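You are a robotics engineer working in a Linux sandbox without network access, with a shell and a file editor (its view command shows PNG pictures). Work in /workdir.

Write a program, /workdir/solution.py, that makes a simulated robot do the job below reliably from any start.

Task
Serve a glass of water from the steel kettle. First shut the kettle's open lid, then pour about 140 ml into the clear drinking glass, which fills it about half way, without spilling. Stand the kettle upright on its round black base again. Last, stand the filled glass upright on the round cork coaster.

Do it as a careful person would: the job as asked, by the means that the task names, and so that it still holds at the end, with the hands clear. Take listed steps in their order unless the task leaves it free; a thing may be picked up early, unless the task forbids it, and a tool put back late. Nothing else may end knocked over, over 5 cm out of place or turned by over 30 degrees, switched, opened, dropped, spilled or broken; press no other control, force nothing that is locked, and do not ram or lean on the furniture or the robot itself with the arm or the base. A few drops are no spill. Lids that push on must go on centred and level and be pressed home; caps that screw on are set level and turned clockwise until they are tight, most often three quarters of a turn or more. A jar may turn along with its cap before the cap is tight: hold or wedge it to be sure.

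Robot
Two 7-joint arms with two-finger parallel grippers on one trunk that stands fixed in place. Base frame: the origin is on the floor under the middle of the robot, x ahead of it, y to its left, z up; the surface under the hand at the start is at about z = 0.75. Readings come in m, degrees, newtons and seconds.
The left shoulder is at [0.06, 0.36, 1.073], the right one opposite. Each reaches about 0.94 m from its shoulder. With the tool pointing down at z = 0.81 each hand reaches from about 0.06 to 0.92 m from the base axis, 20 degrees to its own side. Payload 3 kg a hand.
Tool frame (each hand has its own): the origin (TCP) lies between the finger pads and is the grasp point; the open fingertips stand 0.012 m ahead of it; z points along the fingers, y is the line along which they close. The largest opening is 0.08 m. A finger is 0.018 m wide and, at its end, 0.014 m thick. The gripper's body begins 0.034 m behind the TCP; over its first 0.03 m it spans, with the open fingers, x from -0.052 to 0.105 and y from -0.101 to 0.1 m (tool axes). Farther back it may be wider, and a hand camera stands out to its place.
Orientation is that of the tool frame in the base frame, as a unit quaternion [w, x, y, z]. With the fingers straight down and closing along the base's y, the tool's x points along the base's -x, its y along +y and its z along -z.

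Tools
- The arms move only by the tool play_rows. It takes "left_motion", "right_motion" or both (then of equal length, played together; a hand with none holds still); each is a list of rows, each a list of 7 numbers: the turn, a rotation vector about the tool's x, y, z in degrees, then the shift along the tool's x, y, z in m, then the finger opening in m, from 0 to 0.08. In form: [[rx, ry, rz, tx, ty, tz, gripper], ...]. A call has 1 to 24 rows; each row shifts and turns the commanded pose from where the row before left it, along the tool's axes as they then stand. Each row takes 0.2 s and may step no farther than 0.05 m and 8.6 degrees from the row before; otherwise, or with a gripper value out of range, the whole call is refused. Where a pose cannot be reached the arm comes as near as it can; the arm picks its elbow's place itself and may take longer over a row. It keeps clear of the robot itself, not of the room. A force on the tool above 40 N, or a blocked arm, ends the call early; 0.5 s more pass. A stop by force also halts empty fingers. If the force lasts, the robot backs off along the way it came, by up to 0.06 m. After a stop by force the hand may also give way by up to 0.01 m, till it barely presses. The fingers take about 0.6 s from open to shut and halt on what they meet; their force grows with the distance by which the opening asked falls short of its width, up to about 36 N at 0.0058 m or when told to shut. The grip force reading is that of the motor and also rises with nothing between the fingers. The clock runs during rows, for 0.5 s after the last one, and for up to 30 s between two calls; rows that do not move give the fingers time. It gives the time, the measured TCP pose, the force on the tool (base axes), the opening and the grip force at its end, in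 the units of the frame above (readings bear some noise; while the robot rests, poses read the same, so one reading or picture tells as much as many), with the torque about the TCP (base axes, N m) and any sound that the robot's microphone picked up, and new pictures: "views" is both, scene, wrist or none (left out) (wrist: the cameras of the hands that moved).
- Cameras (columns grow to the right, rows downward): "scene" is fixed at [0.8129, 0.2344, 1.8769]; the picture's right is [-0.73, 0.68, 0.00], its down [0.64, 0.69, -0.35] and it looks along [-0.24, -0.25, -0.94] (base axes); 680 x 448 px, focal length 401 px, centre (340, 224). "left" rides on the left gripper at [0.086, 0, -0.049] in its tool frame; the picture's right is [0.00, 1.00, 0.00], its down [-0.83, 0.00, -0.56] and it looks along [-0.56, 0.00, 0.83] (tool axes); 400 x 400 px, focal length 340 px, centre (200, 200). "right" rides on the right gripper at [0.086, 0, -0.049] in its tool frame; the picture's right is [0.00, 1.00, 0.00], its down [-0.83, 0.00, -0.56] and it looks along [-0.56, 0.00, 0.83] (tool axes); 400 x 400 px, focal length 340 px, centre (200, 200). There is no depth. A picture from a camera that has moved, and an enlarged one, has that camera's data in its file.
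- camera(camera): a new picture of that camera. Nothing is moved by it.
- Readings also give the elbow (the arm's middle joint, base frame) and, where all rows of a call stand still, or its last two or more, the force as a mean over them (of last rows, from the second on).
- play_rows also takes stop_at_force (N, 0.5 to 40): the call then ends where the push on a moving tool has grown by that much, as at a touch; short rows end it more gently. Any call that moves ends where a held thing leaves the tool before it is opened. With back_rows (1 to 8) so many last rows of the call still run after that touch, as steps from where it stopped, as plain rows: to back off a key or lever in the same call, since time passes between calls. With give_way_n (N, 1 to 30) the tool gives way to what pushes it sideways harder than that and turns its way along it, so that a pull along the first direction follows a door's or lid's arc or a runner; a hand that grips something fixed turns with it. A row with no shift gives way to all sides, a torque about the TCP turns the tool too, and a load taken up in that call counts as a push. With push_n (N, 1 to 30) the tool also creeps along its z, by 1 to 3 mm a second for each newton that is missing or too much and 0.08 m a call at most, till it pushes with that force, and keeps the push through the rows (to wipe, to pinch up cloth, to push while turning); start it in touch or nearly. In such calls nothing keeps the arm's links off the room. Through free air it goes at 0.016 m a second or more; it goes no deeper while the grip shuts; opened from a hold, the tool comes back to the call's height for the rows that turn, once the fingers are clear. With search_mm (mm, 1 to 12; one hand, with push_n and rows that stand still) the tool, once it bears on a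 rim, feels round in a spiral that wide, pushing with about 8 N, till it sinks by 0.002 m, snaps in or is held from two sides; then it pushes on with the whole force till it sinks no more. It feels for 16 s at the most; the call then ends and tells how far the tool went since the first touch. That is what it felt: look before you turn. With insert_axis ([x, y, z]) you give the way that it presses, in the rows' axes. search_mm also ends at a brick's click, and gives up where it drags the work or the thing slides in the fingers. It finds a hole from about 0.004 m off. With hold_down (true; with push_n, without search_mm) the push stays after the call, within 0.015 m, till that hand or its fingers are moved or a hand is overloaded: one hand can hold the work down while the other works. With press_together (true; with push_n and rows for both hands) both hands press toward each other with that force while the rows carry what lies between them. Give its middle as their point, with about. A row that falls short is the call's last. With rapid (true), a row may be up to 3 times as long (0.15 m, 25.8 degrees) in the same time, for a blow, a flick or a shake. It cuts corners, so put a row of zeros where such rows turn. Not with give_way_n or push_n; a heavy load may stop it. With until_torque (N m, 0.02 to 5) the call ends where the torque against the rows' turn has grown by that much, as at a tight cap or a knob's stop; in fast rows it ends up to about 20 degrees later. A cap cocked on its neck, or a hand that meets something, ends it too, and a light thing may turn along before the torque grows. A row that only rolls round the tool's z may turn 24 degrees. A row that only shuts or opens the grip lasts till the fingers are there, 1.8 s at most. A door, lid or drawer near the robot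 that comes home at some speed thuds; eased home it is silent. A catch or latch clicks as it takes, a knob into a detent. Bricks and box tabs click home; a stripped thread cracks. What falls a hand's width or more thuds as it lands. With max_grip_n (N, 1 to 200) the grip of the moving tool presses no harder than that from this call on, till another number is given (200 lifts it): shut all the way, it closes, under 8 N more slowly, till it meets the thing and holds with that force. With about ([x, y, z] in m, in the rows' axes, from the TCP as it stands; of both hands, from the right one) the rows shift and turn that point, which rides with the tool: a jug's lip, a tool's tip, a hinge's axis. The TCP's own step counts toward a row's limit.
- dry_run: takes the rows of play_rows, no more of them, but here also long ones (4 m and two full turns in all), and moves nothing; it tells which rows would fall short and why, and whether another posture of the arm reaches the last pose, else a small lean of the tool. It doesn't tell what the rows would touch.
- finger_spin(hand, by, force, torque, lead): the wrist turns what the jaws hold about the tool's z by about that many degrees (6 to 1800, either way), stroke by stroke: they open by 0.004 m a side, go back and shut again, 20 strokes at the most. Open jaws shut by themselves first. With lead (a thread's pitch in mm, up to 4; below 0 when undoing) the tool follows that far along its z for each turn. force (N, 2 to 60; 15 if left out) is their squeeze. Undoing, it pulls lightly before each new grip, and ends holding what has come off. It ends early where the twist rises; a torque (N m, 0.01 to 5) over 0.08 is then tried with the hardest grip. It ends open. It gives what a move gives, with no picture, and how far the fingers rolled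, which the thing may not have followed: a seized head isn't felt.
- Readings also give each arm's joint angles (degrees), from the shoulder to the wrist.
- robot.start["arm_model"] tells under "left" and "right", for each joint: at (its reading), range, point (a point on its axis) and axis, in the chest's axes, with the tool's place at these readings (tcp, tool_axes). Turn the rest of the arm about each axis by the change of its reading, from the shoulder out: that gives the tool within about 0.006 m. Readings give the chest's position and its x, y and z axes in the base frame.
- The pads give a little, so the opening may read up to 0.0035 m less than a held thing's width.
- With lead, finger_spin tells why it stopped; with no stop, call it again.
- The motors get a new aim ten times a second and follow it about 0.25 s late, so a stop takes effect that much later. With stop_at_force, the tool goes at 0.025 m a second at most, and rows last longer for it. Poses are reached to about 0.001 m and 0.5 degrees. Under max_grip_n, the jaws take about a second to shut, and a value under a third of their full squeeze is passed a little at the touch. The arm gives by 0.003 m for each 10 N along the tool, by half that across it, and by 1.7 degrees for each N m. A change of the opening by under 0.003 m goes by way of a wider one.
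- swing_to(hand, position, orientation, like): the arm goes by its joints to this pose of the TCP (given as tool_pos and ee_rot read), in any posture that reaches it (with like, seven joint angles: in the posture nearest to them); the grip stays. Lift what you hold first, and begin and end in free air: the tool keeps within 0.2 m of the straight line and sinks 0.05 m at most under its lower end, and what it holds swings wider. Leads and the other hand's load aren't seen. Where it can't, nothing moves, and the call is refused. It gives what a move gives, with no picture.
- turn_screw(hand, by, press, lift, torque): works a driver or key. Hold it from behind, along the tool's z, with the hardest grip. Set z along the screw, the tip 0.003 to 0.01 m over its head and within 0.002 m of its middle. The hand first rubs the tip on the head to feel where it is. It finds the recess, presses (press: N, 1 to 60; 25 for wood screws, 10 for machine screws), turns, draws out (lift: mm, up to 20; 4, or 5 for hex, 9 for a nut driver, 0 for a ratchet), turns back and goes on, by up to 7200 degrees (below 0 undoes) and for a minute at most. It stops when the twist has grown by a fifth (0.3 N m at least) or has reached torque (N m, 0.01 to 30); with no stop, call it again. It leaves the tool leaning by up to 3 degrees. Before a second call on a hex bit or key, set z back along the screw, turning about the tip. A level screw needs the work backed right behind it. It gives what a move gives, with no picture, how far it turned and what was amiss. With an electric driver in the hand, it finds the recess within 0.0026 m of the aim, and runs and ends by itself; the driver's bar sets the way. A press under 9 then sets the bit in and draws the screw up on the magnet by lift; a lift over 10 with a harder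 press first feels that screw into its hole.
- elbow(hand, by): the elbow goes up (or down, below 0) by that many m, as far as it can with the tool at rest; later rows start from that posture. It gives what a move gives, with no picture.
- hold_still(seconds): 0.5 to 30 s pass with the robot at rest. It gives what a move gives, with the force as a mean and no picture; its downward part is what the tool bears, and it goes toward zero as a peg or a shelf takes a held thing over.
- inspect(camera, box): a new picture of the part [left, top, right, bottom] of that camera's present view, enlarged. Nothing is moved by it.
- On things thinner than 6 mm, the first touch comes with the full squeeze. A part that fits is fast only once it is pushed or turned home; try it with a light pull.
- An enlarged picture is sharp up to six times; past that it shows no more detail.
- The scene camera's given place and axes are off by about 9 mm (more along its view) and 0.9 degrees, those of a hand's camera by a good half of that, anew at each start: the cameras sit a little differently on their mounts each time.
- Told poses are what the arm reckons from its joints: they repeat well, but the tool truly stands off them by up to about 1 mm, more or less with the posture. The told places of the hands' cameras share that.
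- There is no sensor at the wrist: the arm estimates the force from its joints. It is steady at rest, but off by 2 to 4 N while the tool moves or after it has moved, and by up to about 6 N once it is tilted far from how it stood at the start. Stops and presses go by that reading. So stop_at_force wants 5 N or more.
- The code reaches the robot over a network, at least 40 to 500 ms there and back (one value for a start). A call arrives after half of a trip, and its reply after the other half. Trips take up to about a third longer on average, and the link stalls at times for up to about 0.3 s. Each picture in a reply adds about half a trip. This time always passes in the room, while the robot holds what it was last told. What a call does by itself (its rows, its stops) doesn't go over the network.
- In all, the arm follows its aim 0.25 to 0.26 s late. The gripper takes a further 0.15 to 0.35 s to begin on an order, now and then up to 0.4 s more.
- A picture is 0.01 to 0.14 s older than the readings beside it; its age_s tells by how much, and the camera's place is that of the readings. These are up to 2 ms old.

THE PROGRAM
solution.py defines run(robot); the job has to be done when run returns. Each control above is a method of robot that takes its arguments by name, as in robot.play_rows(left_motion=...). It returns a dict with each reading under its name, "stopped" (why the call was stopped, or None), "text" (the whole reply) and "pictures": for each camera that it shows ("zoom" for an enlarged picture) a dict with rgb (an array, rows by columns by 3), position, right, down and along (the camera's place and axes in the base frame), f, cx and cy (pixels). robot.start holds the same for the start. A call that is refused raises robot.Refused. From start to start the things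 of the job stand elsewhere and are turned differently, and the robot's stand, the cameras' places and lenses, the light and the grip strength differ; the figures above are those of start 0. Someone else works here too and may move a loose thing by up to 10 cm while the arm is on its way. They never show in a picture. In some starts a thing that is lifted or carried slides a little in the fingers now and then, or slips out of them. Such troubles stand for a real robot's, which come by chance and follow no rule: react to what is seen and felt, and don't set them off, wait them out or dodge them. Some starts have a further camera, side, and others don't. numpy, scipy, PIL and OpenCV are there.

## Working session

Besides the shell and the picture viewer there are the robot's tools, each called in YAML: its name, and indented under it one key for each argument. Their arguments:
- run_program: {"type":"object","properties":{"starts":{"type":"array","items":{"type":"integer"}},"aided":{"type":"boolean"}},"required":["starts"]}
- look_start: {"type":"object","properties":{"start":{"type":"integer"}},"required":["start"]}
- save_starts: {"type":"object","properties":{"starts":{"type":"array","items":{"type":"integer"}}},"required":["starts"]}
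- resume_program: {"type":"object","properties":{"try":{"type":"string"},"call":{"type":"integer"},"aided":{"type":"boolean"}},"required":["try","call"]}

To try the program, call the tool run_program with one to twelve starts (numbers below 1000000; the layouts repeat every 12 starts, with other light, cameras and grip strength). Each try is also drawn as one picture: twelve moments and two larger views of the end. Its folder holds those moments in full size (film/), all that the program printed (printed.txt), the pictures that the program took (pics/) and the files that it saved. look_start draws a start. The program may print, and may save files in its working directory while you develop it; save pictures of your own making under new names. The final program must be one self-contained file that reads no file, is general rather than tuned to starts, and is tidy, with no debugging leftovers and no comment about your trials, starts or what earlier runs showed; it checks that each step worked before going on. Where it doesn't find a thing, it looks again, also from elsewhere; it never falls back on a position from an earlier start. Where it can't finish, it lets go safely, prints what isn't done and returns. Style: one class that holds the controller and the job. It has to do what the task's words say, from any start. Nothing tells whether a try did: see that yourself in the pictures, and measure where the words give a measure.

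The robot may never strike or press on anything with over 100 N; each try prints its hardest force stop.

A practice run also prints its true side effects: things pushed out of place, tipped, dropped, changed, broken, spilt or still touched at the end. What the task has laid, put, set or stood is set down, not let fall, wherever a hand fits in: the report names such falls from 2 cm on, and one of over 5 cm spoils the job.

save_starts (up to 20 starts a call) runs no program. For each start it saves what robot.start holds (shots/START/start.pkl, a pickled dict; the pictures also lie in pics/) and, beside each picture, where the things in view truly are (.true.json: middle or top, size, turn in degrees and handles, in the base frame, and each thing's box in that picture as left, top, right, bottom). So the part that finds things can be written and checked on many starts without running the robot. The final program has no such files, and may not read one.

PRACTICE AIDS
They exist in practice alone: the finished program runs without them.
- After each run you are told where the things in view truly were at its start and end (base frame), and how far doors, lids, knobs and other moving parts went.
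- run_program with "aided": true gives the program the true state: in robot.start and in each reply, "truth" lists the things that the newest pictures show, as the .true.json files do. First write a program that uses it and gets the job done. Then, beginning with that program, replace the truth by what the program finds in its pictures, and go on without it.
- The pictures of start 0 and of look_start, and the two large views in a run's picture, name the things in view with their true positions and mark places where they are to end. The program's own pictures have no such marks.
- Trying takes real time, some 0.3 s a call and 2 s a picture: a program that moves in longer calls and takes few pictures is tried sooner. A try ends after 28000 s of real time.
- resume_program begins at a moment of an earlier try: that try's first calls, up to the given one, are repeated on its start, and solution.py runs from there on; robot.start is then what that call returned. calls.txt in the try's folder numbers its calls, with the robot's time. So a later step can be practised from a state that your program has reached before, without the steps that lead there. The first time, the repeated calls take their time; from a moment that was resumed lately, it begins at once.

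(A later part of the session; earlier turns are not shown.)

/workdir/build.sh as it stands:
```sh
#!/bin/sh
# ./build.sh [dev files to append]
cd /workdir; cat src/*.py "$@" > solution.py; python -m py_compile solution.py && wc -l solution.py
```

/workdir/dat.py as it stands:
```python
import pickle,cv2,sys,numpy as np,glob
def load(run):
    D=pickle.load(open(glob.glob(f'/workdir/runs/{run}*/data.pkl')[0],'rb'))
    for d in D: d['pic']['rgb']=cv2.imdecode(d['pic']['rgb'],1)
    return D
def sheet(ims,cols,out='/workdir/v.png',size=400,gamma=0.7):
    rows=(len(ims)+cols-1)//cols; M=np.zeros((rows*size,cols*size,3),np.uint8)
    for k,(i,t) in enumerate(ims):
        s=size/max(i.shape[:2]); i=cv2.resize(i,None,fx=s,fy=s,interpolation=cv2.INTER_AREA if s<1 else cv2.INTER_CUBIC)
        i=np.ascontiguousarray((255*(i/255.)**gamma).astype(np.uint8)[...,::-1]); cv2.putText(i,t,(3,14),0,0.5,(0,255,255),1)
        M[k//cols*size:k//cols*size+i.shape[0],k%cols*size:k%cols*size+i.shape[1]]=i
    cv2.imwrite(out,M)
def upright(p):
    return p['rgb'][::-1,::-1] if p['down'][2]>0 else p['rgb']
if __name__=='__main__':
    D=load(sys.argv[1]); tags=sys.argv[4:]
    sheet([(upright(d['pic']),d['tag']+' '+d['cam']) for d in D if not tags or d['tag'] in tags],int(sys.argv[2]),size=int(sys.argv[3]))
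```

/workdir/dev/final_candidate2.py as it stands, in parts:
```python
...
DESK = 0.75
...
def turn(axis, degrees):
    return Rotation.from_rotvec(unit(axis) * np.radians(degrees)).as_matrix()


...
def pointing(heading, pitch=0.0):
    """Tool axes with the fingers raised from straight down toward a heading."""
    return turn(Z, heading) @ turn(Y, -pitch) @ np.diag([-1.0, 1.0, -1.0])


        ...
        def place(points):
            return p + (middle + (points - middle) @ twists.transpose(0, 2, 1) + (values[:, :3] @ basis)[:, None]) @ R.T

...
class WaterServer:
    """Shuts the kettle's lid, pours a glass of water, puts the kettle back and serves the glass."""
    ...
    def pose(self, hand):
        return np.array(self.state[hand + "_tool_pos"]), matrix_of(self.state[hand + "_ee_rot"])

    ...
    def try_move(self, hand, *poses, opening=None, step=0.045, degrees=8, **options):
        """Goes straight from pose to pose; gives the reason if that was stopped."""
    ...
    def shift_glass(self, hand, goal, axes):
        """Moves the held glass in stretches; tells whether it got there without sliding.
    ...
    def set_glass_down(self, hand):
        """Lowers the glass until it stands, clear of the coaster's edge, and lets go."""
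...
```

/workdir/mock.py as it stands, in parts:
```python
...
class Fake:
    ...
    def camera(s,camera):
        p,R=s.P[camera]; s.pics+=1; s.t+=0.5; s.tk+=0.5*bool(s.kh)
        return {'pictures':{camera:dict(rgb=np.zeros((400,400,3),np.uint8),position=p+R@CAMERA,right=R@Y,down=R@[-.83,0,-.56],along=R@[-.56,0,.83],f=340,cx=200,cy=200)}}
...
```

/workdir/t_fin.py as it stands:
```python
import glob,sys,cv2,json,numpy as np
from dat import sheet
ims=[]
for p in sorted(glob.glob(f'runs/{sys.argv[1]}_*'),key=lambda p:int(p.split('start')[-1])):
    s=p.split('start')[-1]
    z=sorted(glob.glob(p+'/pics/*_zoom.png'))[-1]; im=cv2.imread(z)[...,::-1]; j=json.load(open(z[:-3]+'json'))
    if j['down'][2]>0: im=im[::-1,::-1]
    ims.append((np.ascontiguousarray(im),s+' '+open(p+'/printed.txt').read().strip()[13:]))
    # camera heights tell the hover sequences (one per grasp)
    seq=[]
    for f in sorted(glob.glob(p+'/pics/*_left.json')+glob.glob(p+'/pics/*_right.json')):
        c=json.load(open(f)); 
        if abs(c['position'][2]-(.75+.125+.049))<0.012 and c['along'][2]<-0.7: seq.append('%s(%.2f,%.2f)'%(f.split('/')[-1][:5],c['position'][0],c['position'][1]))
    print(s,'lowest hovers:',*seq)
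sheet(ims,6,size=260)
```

```bash
cd /workdir && md5sum solution.py dev/final_candidate2.py && python t_fin.py 036; ls runs/036_start714960; cat runs/036_start*/printed.txt
```

```text
13f870c8c58520d59f243dc8b37b14de  solution.py
13f870c8c58520d59f243dc8b37b14de  dev/final_candidate2.py
87554 lowest hovers: 040_l(0.58,0.31) 048_l(0.43,0.38) 144_l(0.52,0.24)
122430 lowest hovers: 043_l(0.30,0.28) 150_l(0.56,0.20)
215369 lowest hovers: 043_l(0.37,0.01) 149_l(0.57,0.19)
237548 lowest hovers: 043_l(0.62,0.30) 142_l(0.51,0.20)
278170 lowest hovers: 040_l(0.37,0.26) 138_l(0.51,0.20)
280051 lowest hovers: 046_l(0.33,0.19) 148_l(0.51,0.19)
403108 lowest hovers: 042_l(0.33,0.27) 144_l(0.51,0.19)
625695 lowest hovers: 039_l(0.50,0.27) 141_l(0.46,0.20)
714960 lowest hovers: 042_l(0.62,0.38) 142_l(0.51,0.25) 163_l(0.48,0.25)
765275 lowest hovers: 040_l(0.64,0.30) 141_l(0.51,0.20)
778609 lowest hovers: 043_l(0.44,-0.03) 142_l(0.56,0.20)
970305 lowest hovers: 040_l(0.58,0.27) 134_l(0.52,0.20)
calls.txt
film
film.png
pics
printed.txt
solution.py
Served about 145 ml.
Served about 152 ml.
Served about 145 ml.
Served about 145 ml.
Served about 142 ml.
Served about 146 ml.
Served about 152 ml.
Served about 150 ml.
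Served about 148 ml.
Served about 137 ml.
Served about 150 ml.
Served about 135 ml.
```

View /workdir/v.png

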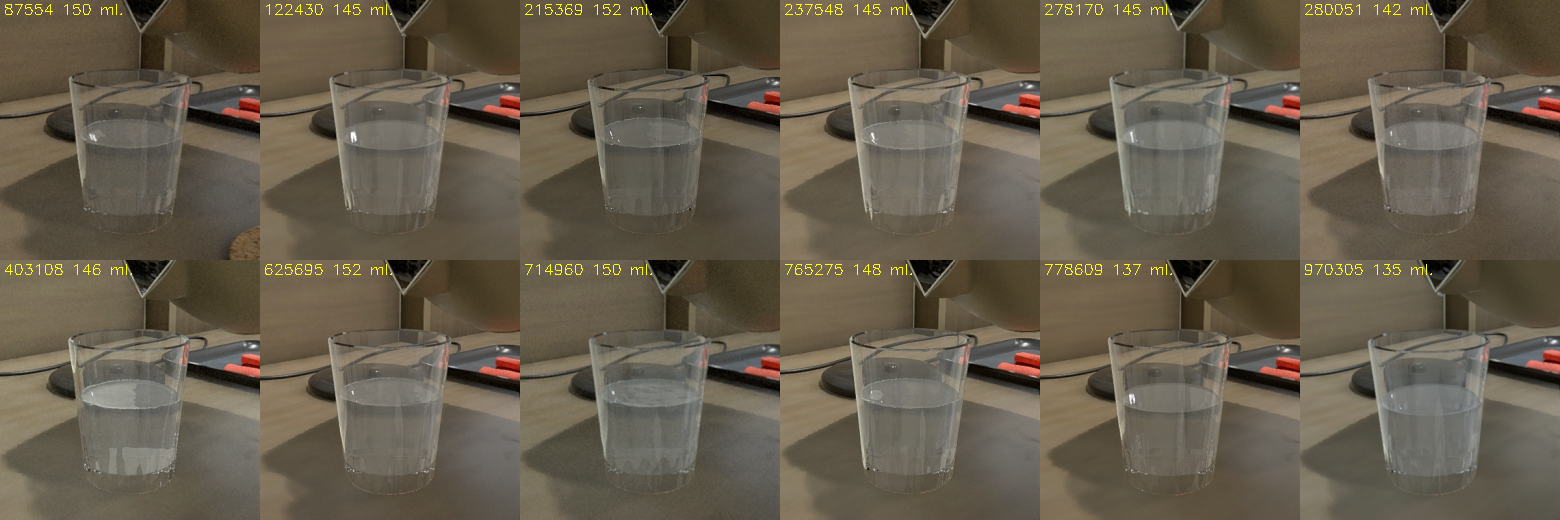

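View /workdir/runs/036_start714960/film.png

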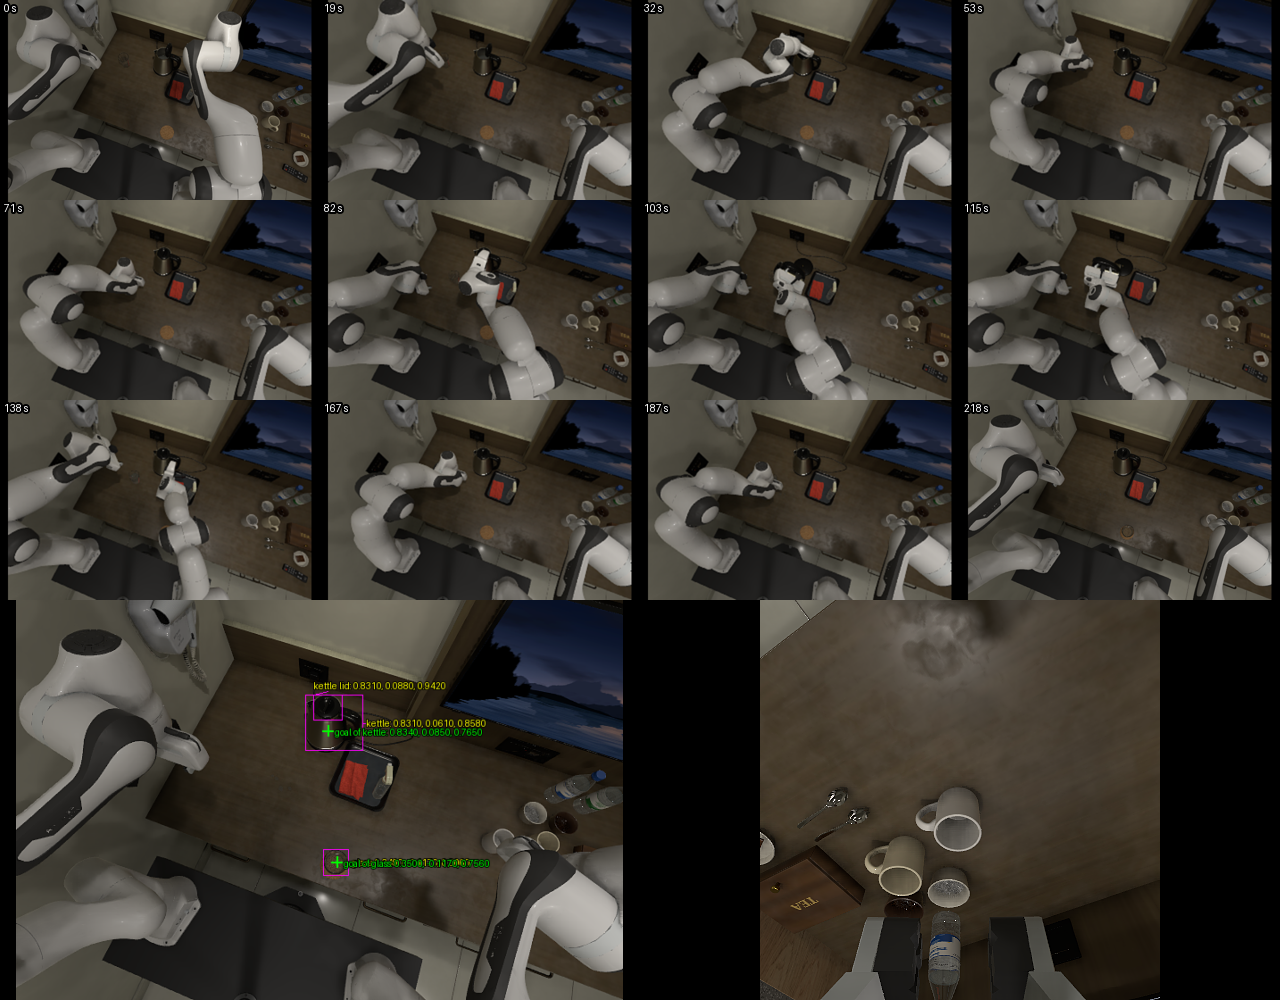

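```bash
cd /workdir && head -5 runs/036_start714960/calls.txt | cut -c1-250; echo ...; tail -50 runs/036_start714960/calls.txt | cut -c1-220; echo; sed -n 26,52p runs/036_start87554/calls.txt | cut -c1-200
```

```text
1 1.2 s swing_to
2 3.0 s play_rows
3 3.1 s camera
4 4.6 s play_rows
5 4.7 s camera
...
115 157.7 s camera
116 158.9 s play_rows
117 159.1 s camera
118 160.3 s play_rows
119 160.4 s camera
120 163.3 s play_rows
121 165.8 s play_rows
122 167.2 s play_rows
123 168.4 s play_rows
124 169.5 s play_rows
125 171.0 s play_rows
126 172.1 s play_rows
127 173.3 s play_rows
128 174.7 s play_rows
129 176.1 s play_rows
130 177.9 s play_rows
131 179.1 s play_rows
132 179.2 s camera
133 180.8 s swing_to
134 180.9 s camera
135 182.2 s play_rows
136 182.2 s camera
137 183.5 s play_rows
138 183.6 s camera
139 186.5 s play_rows
140 188.9 s play_rows
141 190.5 s play_rows
142 191.8 s play_rows
143 192.8 s play_rows
144 193.8 s play_rows
145 194.8 s play_rows
146 195.9 s play_rows
147 196.9 s play_rows
148 197.9 s play_rows
149 198.7 s play_rows
150 200.4 s play_rows
151 202.0 s play_rows
152 203.6 s play_rows
153 204.6 s play_rows
154 205.6 s play_rows
155 206.6 s play_rows
156 207.7 s play_rows
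157 207.8 s camera
158 210.1 s play_rows
159 211.3 s play_rows
160 213.1 s play_rows
161 214.3 s play_rows
162 214.4 s camera
163 215.5 s play_rows
164 217.6 s swing_to

26 37.2 s swing_to
27 37.2 s camera
28 40.5 s swing_to
29 40.5 s camera
30 41.7 s play_rows
31 41.8 s camera
32 43.0 s play_rows
33 43.0 s camera
34 44.4 s play_rows
35 47.4 s swing_to
36 47.5 s camera
37 48.6 s play_rows
38 48.7 s camera
39 49.8 s play_rows
40 49.9 s camera
41 52.8 s play_rows
42 55.1 s play_rows
43 56.7 s play_rows
44 57.6 s play_rows
45 58.8 s play_rows
46 60.0 s play_rows
47 60.9 s play_rows
48 61.9 s play_rows
49 62.7 s play_rows
50 65.0 s play_rows
51 66.5 s play_rows
52 68.2 s play_rows
```

```bash
cd /workdir && cat > solution.py <<'E'
def run(robot):
    s = robot.start
    print(s["t"], s["left_tool_pos"], "width", s["left_grip_width"], "stopped", s.get("stopped"))
E
```

```text
(no output)
```

resume_program:
  try: "036_start714960"
  call: 126

```text
start 714960: the program ran to its end; ended at 172 s after 0 calls; force stops 0; side effects: glass is still touched; picture: runs/037_start714960/film.png
truly, at the start (base frame, m): kettle lid middle [0.832, 0.051, 0.996], turned to 79.9 degrees (shut 0.0, open 80.0); kettle middle [0.832, 0.058, 0.858], turned -93.0 degrees; glass middle [0.755, 0.38, 0.8], turned 98.0 degrees; coaster top [0.35, -0.117, 0.756], turned 128.0 degrees; spray trigger middle [0.686, -0.18, 0.917], turned to -0.0 degrees (shut 0.0, open 20.0); kettle switch middle [0.828, -0.016, 0.947], turned to 0.0 degrees (shut 0.0, open 14.0); hair dryer middle [0.81, 0.524, 1.168], turned -89.0 degrees; hair dryer lead middle [0.773, 0.592, 1.217]; spray bottle middle [0.665, -0.186, 0.853], turned -165.0 degrees; coiled cord middle [0.773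, 0.541, 1.014]
truly, at the end (base frame, m): kettle lid middle [0.831, 0.088, 0.942], turned to -0.0 degrees (shut 0.0, open 80.0); kettle middle [0.831, 0.061, 0.858], turned -91.0 degrees; glass middle [0.597, 0.247, 0.805], turned 97.0 degrees; coaster top [0.35, -0.117, 0.756], turned 128.0 degrees; left desk drawer middle [0.47, 0.278, 0.628], slid to 0.0 (shut 0.0, open 0.35); kettle base middle [0.834, 0.085, 0.762], turned -93.0 degrees; red cloth middle [0.682, -0.081, 0.761], its own corners [[0.625, -0.136, 0.756], [0.609, -0.124, 0.757], [0.744, -0.121, 0.759], [0.758, -0.114, 0.756]], 43% lying open; kettle switch middle [0.829, -0.014, 0.947], turned to 0.0 degrees (shut 0.0, open 14.0); tray middle [0.71, -0.117, 0.759], turned -93.0 degrees; coiled cord middle [0.773, 0.541, 1.014]; coaster middle [0.35, -0.117, 0.753], turned 128.0 degrees; wall socket switch middle [0.419, 0.591, 1.076], turned to 0.0 degrees (shut 0.0, open 14.0); spray bottle middle [0.665, -0.186, 0.853], turned -165.0 degrees; spray trigger middle [0.686, -0.18, 0.917], turned to -0.0 degrees (shut 0.0, open 20.0)
truly, parts that move: kettle lid turns from 0 (shut) to 80 (open) degrees: 79.9 at the start, -0 to 79.9 on the way, -0 at the end; spray trigger turns from 0 (shut) to 20 (open) degrees: -0 at the start, -0 to -0 on the way, -0 at the end; kettle switch turns from 0 (shut) to 14 (open) degrees: 0 at the start, 0 to 0 on the way, 0 at the end; kettle socket switch turns from 0 (shut) to 14 (open) degrees: 14 at the start, 14 to 14 on the way, 14 at the end; left desk drawer slides from 0 (shut) to 350 (open) mm: 0 at the start, 0 to 0 on the way, 0 at the end; wall socket switch turns from 0 (shut) to 14 (open) degrees: 0 at the start, 0 to 0 on the way, 0 at the end
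172.1 [0.5673, 0.2463, 0.8391] width 0.0748 stopped None
```

```bash
cd /workdir && cp dev/final_candidate2.py solution.py && md5sum solution.py && python - <<'E'
import json,glob
for f in sorted(glob.glob('runs/036_start87554/pics/0[34]*_left.json')):
    c=json.load(open(f)); print(f.split('/')[-1],[round(x,3) for x in c['position']])
E
```

```text
13f870c8c58520d59f243dc8b37b14de  solution.py
030_left.json [0.576, 0.099, 1.15]
033_left.json [0.303, 0.3, 1.312]
035_left.json [0.58, 0.273, 1.058]
037_left.json [0.577, 0.309, 0.979]
040_left.json [0.577, 0.31, 0.922]
043_left.json [0.389, 0.384, 1.058]
046_left.json [0.425, 0.384, 0.979]
048_left.json [0.425, 0.383, 0.922]
```

```bash
cd /workdir && md5sum solution.py && ls dev runs/037_start714960 runs/037_start714960/film runs/037_start714960/pics 2>/dev/null | head -80
```

```text
13f870c8c58520d59f243dc8b37b14de  solution.py
dev:
a1.py
d1.py
drain.py
e1.py
e2.py
e3.py
e4.py
e5.py
e6.py
e7.py
e8.py
e9.py
final_candidate1.py
final_candidate2.py
g1.py
kin.py
lean.py
lib.py
plan.py
sw.py
tip.py
trace.py

runs/037_start714960:
calls.txt
film
film.png
printed.txt
solution.py

runs/037_start714960/film:
00_0s.png
01_13s.png
02_32s.png
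03_46s.png
04_59s.png
05_71s.png
06_88s.png
07_103s.png
08_115s.png
09_131s.png
10_158s.png
11_172s.png
```

View /workdir/runs/037_start714960/film.png

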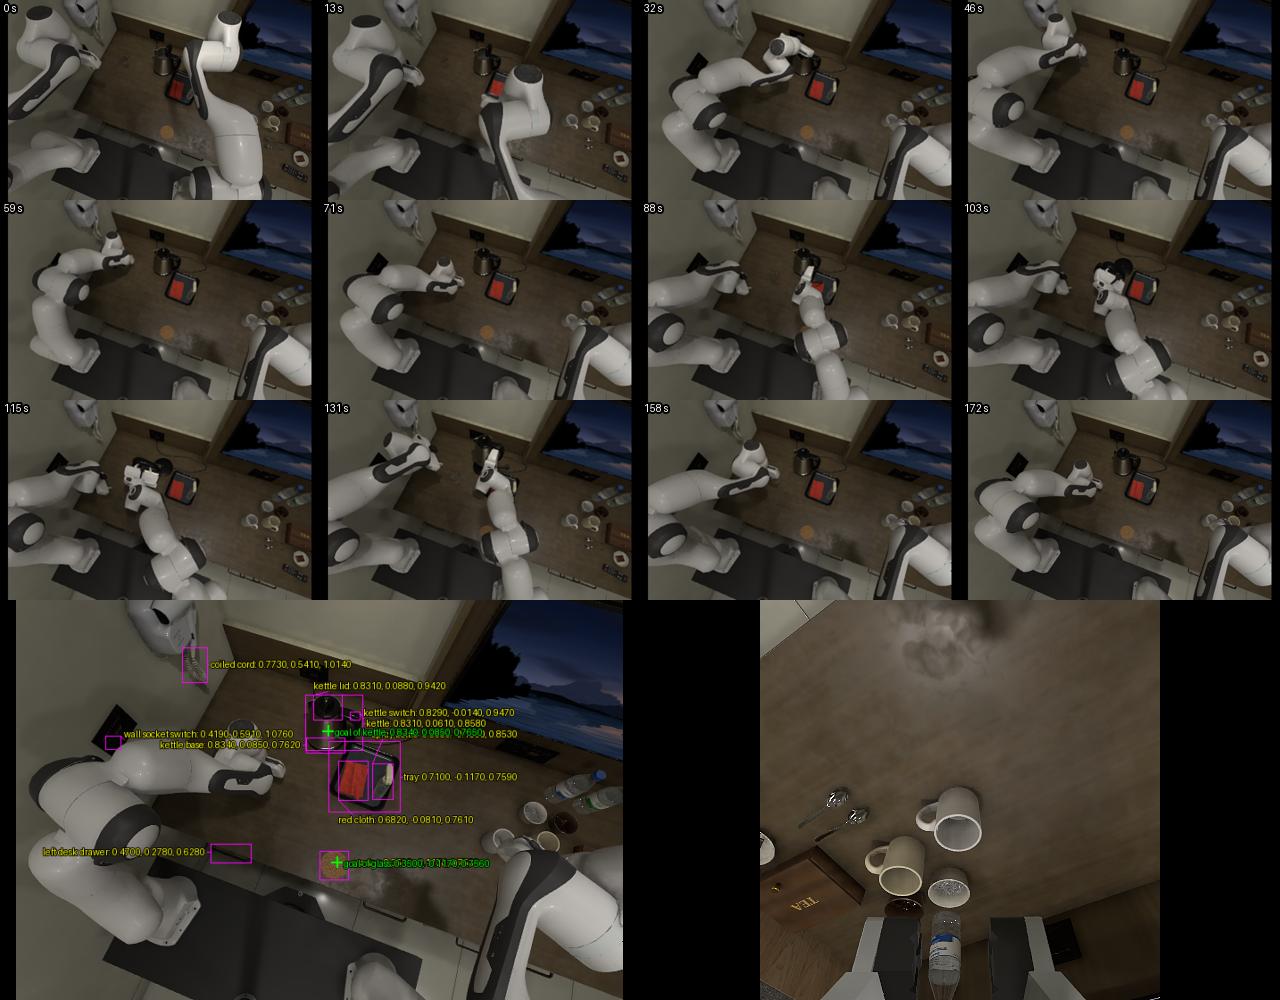

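```bash
cd /workdir
cat dev/lean.py; python - <<'E'
import glob,re
# all slides seen in logged runs: width sequences that changed within a carry
import pickle,numpy as np
for p in sorted(glob.glob('/workdir/runs/0[23]*/log.pkl')):
    L=pickle.load(open(p,'rb')); w0=None; seq=[]
    for l in L:
        if 'left_tool_pos' not in l or l['call']!='play_rows': continue
        h='left' if 'left_motion' in l['kw'] else 'right'
        if l['who'].endswith('grasp_glass/grip'): w0=l[h+'_grip_width']; seq=[]; p0=np.array(l[h+'_tool_pos'])
        elif w0 and ('carry_glass' in l['who'] or 'centre_on' in l['who']):
            q=np.array(l[h+'_tool_pos']); w=l[h+'_grip_width']
            if abs(w-w0)>=0.00025: print(p.split('/')[-2],'serve' if 'serve' in l['who'] else 'empty','w0 %.1f -> %.1f'%(w0*1e3,w*1e3),'last step',((q-p0)*1e3).round(),'n',len(seq),'F',l[h+'_force'])
            seq.append(w); p0=q
E
```

```text
_START={'arm_model': {'left': {'at': [-0.68, -23.95, -2.97, 120.76, -1.18, 83.18, -3.28], 'range': [[-164.0, 164.0], [-99.0, 99.0], [-164.0, 164.0], [6.0, 174.0], [-164.0, 164.0], [-33.0, 179.0], [-209.0, 119.0]], 'point': [[0.06, 0.36, 0.0], [0.06, 0.36, 0.0], [-0.0683, 0.3585, 0.2888], [0.007, 0.3636, 0.3222], [0.3973, 0.3876, 0.3584], [0.3973, 0.3876, 0.3584], [0.4852, 0.3925, 0.2514]], 'axis': [[0.0, 0.0, -1.0], [-0.0119, 0.9999, 0.0], [0.4059, 0.0049, -0.9139], [-0.0592, 0.998, -0.021], [-0.9913, -0.0563, 0.1191], [-0.0568, 0.9984, -0.0006], [0.0003, 0.0007, 1.0]], 'slides': [False, False, False, False, False, False, False], 'tcp': [0.4851, 0.3924, 0.1514], 'tool_axes': [[-1.0, 0.0004, 0.0003], [0.0004, 1.0, -0.0007], [-0.0003, -0.0007, -1.0]]}, 'right': {'at': [20.96, 3.15, 4.36, 98.41, -0.27, 78.45, 25.4], 'range': [[-164.0, 164.0], [-99.0, 99.0], [-164.0, 164.0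], [6.0, 174.0], [-164.0, 164.0], [-33.0, 179.0], [-209.0, 119.0]], 'point': [[0.06, -0.36, 0.0], [0.06, -0.36, 0.0], [0.0762, -0.3538, 0.3155], [0.1507, -0.3186, 0.311], [0.5057, -0.1507, 0.315], [0.5057, -0.1507, 0.315], [0.5853, -0.113, 0.208]], 'axis': [[0.0, 0.0, 1.0], [-0.3578, 0.9338, 0.0], [0.0513, 0.0197, 0.9985], [-0.4275, 0.904, 0.0042], [0.8853, 0.4197, -0.2002], [-0.4284, 0.9036, -0.0005], [0.0002, -0.0004, -1.0]], 'slides': [False, False, False, False, False, False, False], 'tcp': [0.5853, -0.113, 0.108], 'tool_axes': [[-1.0, 0.0006, -0.0002], [0.0006, 1.0, -0.0004], [0.0002, -0.0004, -1.0]]}}, 'chest axes': [[1.0, -0.0002, 0.0], [0.0002, 1.0, 0.0], [0.0, 0.0, 1.0]], 'chest position': [-0.0001, 0.0001, 1.0729], 'left_ee_rot': [0.0, 0.0, 1.0, 0.0], 'right_ee_rot': [0.0, 0.0, 1.0, 0.0]}
def _init(self,robot,_old=WaterServer.__init__):
    now=robot.start; robot.start=_START; _old(self,robot); self.state=now
def _run(self):
    self.calibrate(); self.scan_for_kettle(); self.scan('glass')
    print(self.attempt(self.serve_glass))
    for heading,d in ((90,0.062),(0,0.075),(-60,0.056)):
        _say('=========== put on edge',heading,d)
        axes=pointing(0)
        while not self.hover('left',axes): pass
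        assert self.grasp_glass('left',axes)
        goal=on_desk(self.place['coaster'])+d*toward(heading); p=self.pose('left')[0]
        self.move('left',(p+0.008*Z,axes),(goal+(p[2]-DESK+0.008)*Z,axes),step=0.01)
        self.try_move('left',(goal+(p[2]-DESK-0.001)*Z,axes),step=0.002)
        self.place['glass']=goal; self.release_glass('left')
        print(self.attempt(self.serve_glass))
    self.let_go()
WaterServer.__init__=_init; WaterServer.run=_run
020_start0 empty w0 75.5 -> 77.3 last step [-99.   1.   3.] n 1 F [2.4, -0.8, 5.0]
020_start28 serve w0 76.0 -> 77.9 last step [-0. -0. 21.] n 0 F [-1.5, 0.4, -3.7]
020_start28 serve w0 76.0 -> 77.6 last step [-99.  -0.   0.] n 1 F [1.6, -0.3, 0.1]
020_start29 empty w0 76.0 -> 78.2 last step [ 1. 87.  0.] n 2 F [1.1, -0.6, 2.0]
020_start35 empty w0 75.7 -> 72.2 last step [   0. -101.    1.] n 1 F [-1.7, -0.1, 3.6]
023_start37 empty w0 76.2 -> 75.9 last step [ 1. -1. 11.] n 0 F [0.4, -0.7, -1.7]
023_start37 empty w0 76.2 -> 75.9 last step [ -1. 100.  -0.] n 1 F [2.9, -0.9, -1.8]
023_start37 empty w0 76.2 -> 75.9 last step [  0. 100.   1.] n 2 F [1.1, -1.7, -1.4]
023_start37 empty w0 76.2 -> 75.9 last step [-0. 18. -0.] n 3 F [-0.8, -2.4, -1.3]
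023_start37 empty w0 76.2 -> 75.9 last step [25.  1. -0.] n 4 F [-1.7, -0.5, -1.1]
023_start37 empty w0 76.2 -> 75.9 last step [25. -1.  1.] n 5 F [-0.6, -0.1, -2.5]
023_start42 empty w0 75.5 -> 76.0 last step [   1. -100.    1.] n 1 F [0.4, 2.9, 3.8]
028_start105 serve w0 75.2 -> 74.6 last step [-23. -20.  -0.] n 10 F [0.3, 0.7, -4.0]
028_start109 empty w0 76.1 -> 78.0 last step [-1. 99.  1.] n 1 F [-2.9, -0.7, 2.3]
030_start209 serve w0 75.1 -> 77.3 last step [-24.  -0.   2.] n 1 F [3.9, -0.4, 2.5]
030_start216 empty w0 75.4 -> 76.2 last step [-25.  -1.   0.] n 3 F [2.1, -1.3, 0.2]
034_start52010 serve w0 76.8 -> 76.3 last step [  1. -31.  -1.] n 4 F [1.6, 0.4, -3.3]
034_start52010 serve w0 75.7 -> 76.0 last step [26.  0.  2.] n 2 F [0.5, 0.7, 1.7]
034_start52010 serve w0 75.7 -> 76.0 last step [2. 0. 0.] n 3 F [-2.0, -0.7, 5.5]
034_start52010 serve w0 76.0 -> 76.6 last step [  1. -30.   1.] n 2 F [2.2, 1.4, 0.4]
034_start52010 serve w0 78.3 -> 77.1 last step [-0.  0. 12.] n 0 F [0.8, -0.1, -4.1]
035_start52010 empty w0 76.0 -> 77.1 last step [  8. -26.   2.] n 3 F [-1.1, 0.0, 0.7]
```

```bash
cd /workdir && head -3 dev/lean.py > dev/slide.py && cat >> dev/slide.py <<'E'
def _tell(self,what):
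    t=[t for t in self.robot.camera(camera='scene').get('truth') or [] if t['name']=='glass']
    s=self.state; print(what,s['t'],s['left_tool_pos'],'w',s['left_grip_width'],'F',s['left_force'],'T',s['left_ft_torque'],'gf',s['left_grip_force'],bool(s.get('stopped')),[(x.get('centre'),x.get('tilt')) for x in t])
def _note(self,reply,_old=WaterServer.note):
    r=_old(self,reply); _tell(self,'  '); return r
def _run(self):
    self.wall=0.6; self.kettle=(np.array([0.834,0.085,DESK]),turn(Z,87)); self.place['coaster']=np.array([0.35,-0.117,DESK])
    self.opening['left']=0.0; self.glass_hand='left'; self.glass_width=self.state['left_grip_width']
    _tell(self,'start'); p,R=self.pose('left')
    print(self.shift_glass('left',np.array([0.46,p[1],0.838]),pointing(0)))
    self.set_glass_down('left')
WaterServer.__init__=_init; WaterServer.run=_run; WaterServer.note=_note
E
./build.sh dev/slide.py
```

```text
Sorry: IndentationError: expected an indented block after function definition on line 1207 (solution.py, line 1208)
```

resume_program:
  try: "036_start714960"
  call: 123
  aided: true

```text
start 714960: the program crashed; ended at 168 s after 0 calls; force stops 0; side effects: glass is still touched; picture: runs/038_start714960/film.png
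truly, at the start (base frame, m): kettle lid middle [0.832, 0.051, 0.996], turned to 79.9 degrees (shut 0.0, open 80.0); kettle middle [0.832, 0.058, 0.858], turned -93.0 degrees; glass middle [0.755, 0.38, 0.8], turned 98.0 degrees; coaster top [0.35, -0.117, 0.756], turned 128.0 degrees; spray trigger middle [0.686, -0.18, 0.917], turned to -0.0 degrees (shut 0.0, open 20.0); kettle switch middle [0.828, -0.016, 0.947], turned to 0.0 degrees (shut 0.0, open 14.0); hair dryer middle [0.81, 0.524, 1.168], turned -89.0 degrees; hair dryer lead middle [0.773, 0.592, 1.217]; spray bottle middle [0.665, -0.186, 0.853], turned -165.0 degrees; coiled cord middle [0.773, 0.541, 1.014]
truly, at the end (base frame, m): kettle lid middle [0.831, 0.088, 0.942], turned to -0.0 degrees (shut 0.0, open 80.0); kettle middle [0.831, 0.061, 0.858], turned -91.0 degrees; glass middle [0.643, 0.247, 0.817], turned 98.0 degrees; coaster top [0.35, -0.117, 0.756], turned 128.0 degrees; kettle base middle [0.834, 0.085, 0.762], turned -93.0 degrees; left desk drawer middle [0.47, 0.278, 0.628], slid to 0.0 (shut 0.0, open 0.35); kettle switch middle [0.829, -0.014, 0.947], turned to 0.0 degrees (shut 0.0, open 14.0); red cloth middle [0.682, -0.081, 0.761], its own corners [[0.625, -0.136, 0.756], [0.609, -0.124, 0.757], [0.744, -0.121, 0.759], [0.758, -0.114, 0.756]], 43% lying open; coiled cord middle [0.773, 0.541, 1.014]; tray middle [0.71, -0.117, 0.759], turned -93.0 degrees; kettle plug middle [1.029, 0.209, 0.82], turned -90.0 degrees; kettle socket switch middle [1.041, 0.248, 0.824], turned to 14.0 degrees (shut 0.0, open 14.0); kettle cord middle [0.942, -0.044, 0.754]; spray bottle middle [0.665, -0.186, 0.853], turned -165.0 degrees; spray trigger middle [0.686, -0.18, 0.917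], turned to -0.0 degrees (shut 0.0, open 20.0)
truly, parts that move: kettle lid turns from 0 (shut) to 80 (open) degrees: 79.9 at the start, -0 to 79.9 on the way, -0 at the end; spray trigger turns from 0 (shut) to 20 (open) degrees: -0 at the start, -0 to -0 on the way, -0 at the end; kettle switch turns from 0 (shut) to 14 (open) degrees: 0 at the start, 0 to 0 on the way, 0 at the end; kettle socket switch turns from 0 (shut) to 14 (open) degrees: 14 at the start, 14 to 14 on the way, 14 at the end; left desk drawer slides from 0 (shut) to 350 (open) mm: 0 at the start, 0 to 0 on the way, 0 at the end
Traceback (most recent call last):
  File "solution.py", line 1208
    def _tell(self,what):
    ^^^
IndentationError: expected an indented block after function definition on line 1207
```

```bash
cd /workdir && cp dev/final_candidate2.py solution.py && md5sum solution.py
```

```text
13f870c8c58520d59f243dc8b37b14de  solution.py
```

```bash
cd /workdir && python - <<'E'
L=open('dev/slide.py').read().splitlines()
for i,l in enumerate(L[:6]): print(i,l[:70])
i=[k for k,l in enumerate(L) if l.startswith('def _init')][0]
L.insert(i+1,"    now=robot.start; robot.start=_START; _old(self,robot); self.state=now")
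open('dev/slide.py','w').write('\n'.join(L)+'\n')
E
./build.sh dev/slide.py
```

```text
0 
1 _START={'arm_model': {'left': {'at': [-0.68, -23.95, -2.97, 120.76, -1
2 def _init(self,robot,_old=WaterServer.__init__):
3 def _tell(self,what):
4     t=[t for t in self.robot.camera(camera='scene').get('truth') or []
5     s=self.state; print(what,s['t'],s['left_tool_pos'],'w',s['left_gri
1220 solution.py
```

resume_program:
  try: "036_start714960"
  call: 123
  aided: true

```text
start 714960: the program ran to its end; ended at 178 s after 13 calls; force stops 0; side effects: none; picture: runs/039_start714960/film.png
truly, at the start (base frame, m): kettle lid middle [0.832, 0.051, 0.996], turned to 79.9 degrees (shut 0.0, open 80.0); kettle middle [0.832, 0.058, 0.858], turned -93.0 degrees; glass middle [0.755, 0.38, 0.8], turned 98.0 degrees; coaster top [0.35, -0.117, 0.756], turned 128.0 degrees; spray trigger middle [0.686, -0.18, 0.917], turned to -0.0 degrees (shut 0.0, open 20.0); kettle switch middle [0.828, -0.016, 0.947], turned to 0.0 degrees (shut 0.0, open 14.0); hair dryer middle [0.81, 0.524, 1.168], turned -89.0 degrees; hair dryer lead middle [0.773, 0.592, 1.217]; spray bottle middle [0.665, -0.186, 0.853], turned -165.0 degrees; coiled cord middle [0.773, 0.541, 1.014]
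truly, at the end (base frame, m): kettle lid middle [0.831, 0.088, 0.942], turned to -0.0 degrees (shut 0.0, open 80.0); kettle middle [0.831, 0.061, 0.858], turned -91.0 degrees; glass middle [0.618, 0.247, 0.8], turned 103.0 degrees; coaster top [0.35, -0.117, 0.756], turned 128.0 degrees; left desk drawer middle [0.47, 0.278, 0.628], slid to 0.0 (shut 0.0, open 0.35); kettle base middle [0.834, 0.085, 0.762], turned -93.0 degrees; coiled cord middle [0.773, 0.541, 1.014]; kettle switch middle [0.829, -0.014, 0.947], turned to 0.0 degrees (shut 0.0, open 14.0); red cloth middle [0.682, -0.081, 0.761], its own corners [[0.625, -0.136, 0.756], [0.609, -0.124, 0.757], [0.744, -0.121, 0.759], [0.758, -0.114, 0.756]], 43% lying open; wall socket switch middle [0.419, 0.591, 1.076], turned to 0.0 degrees (shut 0.0, open 14.0); tray middle [0.71, -0.117, 0.759], turned -93.0 degrees; spray trigger middle [0.686, -0.18, 0.917], turned to -0.0 degrees (shut 0.0, open 20.0)
truly, parts that move: kettle lid turns from 0 (shut) to 80 (open) degrees: 79.9 at the start, -0 to 79.9 on the way, -0 at the end; spray trigger turns from 0 (shut) to 20 (open) degrees: -0 at the start, -0 to -0 on the way, -0 at the end; kettle switch turns from 0 (shut) to 14 (open) degrees: 0 at the start, 0 to 0 on the way, 0 at the end; left desk drawer slides from 0 (shut) to 350 (open) mm: 0 at the start, 0 to 0 on the way, 0 at the end; kettle socket switch turns from 0 (shut) to 14 (open) degrees: 14 at the start, 14 to 14 on the way, 14 at the end; wall socket switch turns from 0 (shut) to 14 (open) degrees: 0 at the start, 0 to 0 on the way, 0 at the end
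start 168.4 [0.6421, 0.2468, 0.8379] w 0.0754 F [1.4, -1.3, -3.9] T [0.18, -0.11, -0.17] gf 20.0 False [([0.643, 0.247, 0.817], 0)]
   169.8 [0.6181, 0.2464, 0.8396] w 0.0772 F [-0.5, 0.0, 4.6] T [0.07, -0.17, 0.02] gf 17.5 False [([0.619, 0.247, 0.8], 0)]
False
   171.2 [0.6177, 0.2466, 0.8397] w 0.0772 F [0.5, -1.1, -0.5] T [0.45, -0.09, -0.06] gf 18.1 True [([0.618, 0.247, 0.8], 0)]
   172.6 [0.6176, 0.2467, 0.8397] w 0.0772 F [0.6, -1.3, -1.0] T [0.38, 0.04, -0.11] gf 18.2 True [([0.618, 0.247, 0.8], 0)]
   174.3 [0.6176, 0.2467, 0.8397] w 0.08 F [0.6, -1.8, 2.1] T [0.31, 0.07, 0.0] gf 0.1 False [([0.618, 0.247, 0.8], 0)]
   176.3 [0.5723, 0.2464, 0.8394] w 0.08 F [0.7, -1.8, 1.0] T [0.34, 0.06, 0.12] gf 0.0 False [([0.618, 0.247, 0.8], 0)]
   177.7 [0.5721, 0.247, 0.9403] w 0.08 F [0.7, -1.4, 0.4] T [0.18, -0.03, -0.02] gf 0.0 False [([0.618, 0.247, 0.8], 0)]
```

```bash
cd /workdir && cp dev/final_candidate2.py solution.py && md5sum solution.py
```

```text
13f870c8c58520d59f243dc8b37b14de  solution.py
```

```bash
cd /workdir && python - <<'E'
import glob,pickle,numpy as np
ok={'serve':[],'empty':[]}; bad=[]; gf=[]; wn=[]
for p in sorted(glob.glob('/workdir/runs/02[0-9]*/log.pkl')+glob.glob('/workdir/runs/03[05]*/log.pkl')):
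    L=pickle.load(open(p,'rb')); w0=None
    for l in L:
        if 'left_tool_pos' not in l or l['call']!='play_rows': continue
        h='left' if 'left_motion' in l['kw'] else 'right'
        if l['who'].endswith('grasp_glass/grip'): w0=l[h+'_grip_width']; fs=[]; f0=l[h+'_force'][2]; g0=l[h+'_grip_force']; gone=False
        elif w0 and ('carry_glass' in l['who'] or 'centre_on' in l['who']) and not gone:
            w=l[h+'_grip_width']; f=l[h+'_force'][2]; k='serve' if 'serve' in l['who'] else 'empty'
            if fs:
                row=(f-fs[0],f-np.mean(fs),f-f0,f,l[h+'_grip_force']-g0)
                if abs(w-w0)>=0.00035: bad.append((p.split('/')[-2],k,np.round(row,1),round((w-w0)*1e3,1))); gone=True
                else: ok[k].append(row); wn.append(round((w-w0)*1e3,1))
            elif abs(w-w0)>=0.00035: gone=True
            fs.append(f)
for k,v in ok.items():
    v=np.array(v); print(k,len(v))
    for i,n in enumerate(('vs lift','vs mean','vs grip','abs','gripforce')): print('   ',n,np.percentile(v[:,i],[0,1,50,90,99,100]).round(1))
print(np.unique(wn,return_counts=True))
for b in bad: print(b)
E
```

```text
serve 664
    vs lift [-5.  -3.2  0.3  1.8  2.9  3.7]
    vs mean [-2.9 -1.9  0.1  1.2  2.1  3.7]
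    vs grip [-9.5 -7.4 -4.1 -2.8 -1.8 -0.5]
    abs [-6.7 -6.1 -3.6 -2.4 -1.3 -0.3]
    gripforce [-1.2 -0.8  0.   0.5  0.9  1.1]
empty 494
    vs lift [-3.3 -2.3  0.6  2.2  4.   6.4]
    vs mean [-3.1 -1.7  0.2  1.4  2.8  5.1]
    vs grip [-6.6 -4.9 -2.4 -1.1  0.1  2.7]
    abs [-5.4 -4.7 -2.3 -1.   0.6  4.4]
    gripforce [-1.3 -1.   0.   0.6  0.9  1.2]
(array([-0.3,  0. ]), array([   5, 1153]))
('020_start0', 'empty', array([7.6, 7.6, 6.1, 5. , 4. ]), 1.8)
('020_start28', 'serve', array([ 4.5,  4.5,  0. ,  0.1, -2.1]), 1.6)
('020_start29', 'empty', array([ 5. ,  5. ,  2.9,  2. , -0.2]), 2.2)
('020_start35', 'empty', array([ 7. ,  7. ,  4.4,  3.6, -2.2]), -3.5)
('023_start42', 'empty', array([4.9, 4.9, 3. , 3.8, 0. ]), 0.5)
('028_start105', 'serve', array([-0.3, -0.2, -4.2, -4. , -1.9]), -0.6)
('028_start109', 'empty', array([ 5.4,  5.4,  2.6,  2.3, -1. ]), 1.9)
('030_start209', 'serve', array([7.2, 7.2, 2.3, 2.5, 4.3]), 2.2)
('030_start216', 'empty', array([2.6, 2.4, 1.2, 0.2, 2.7]), 0.8)
('035_start52010', 'empty', array([ 4. ,  3.4,  0.4,  0.7, -1. ]), 1.1)
```

```bash
cd /workdir && python - <<'E'
L=open('dev/slide.py').read().splitlines()
open('dev/slide2.py','w').write('\n'.join(L[:4])+'''
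def _tell(self,what):
    s=self.state; print(what,s['t'],s['left_tool_pos'],'w',s['left_grip_width'],'F',s['left_force'],'gf',s['left_grip_force'],bool(s.get('stopped')))
def _run(self):
    self.opening['left']=0.0; _tell(self,'start')
    for k in range(4):
        p,R=self.pose('left'); self.try_move('left',(np.array([p[0]-0.025,p[1],0.838]),pointing(0)),step=0.02,degrees=5); _tell(self,k)
    print([(x.get('centre'),x.get('tilt')) for x in self.robot.camera(camera='scene').get('truth') or [] if x['name']=='glass'])
WaterServer.__init__=_init; WaterServer.run=_run
''')
E
./build.sh dev/slide2.py
```

```text
1216 solution.py
```

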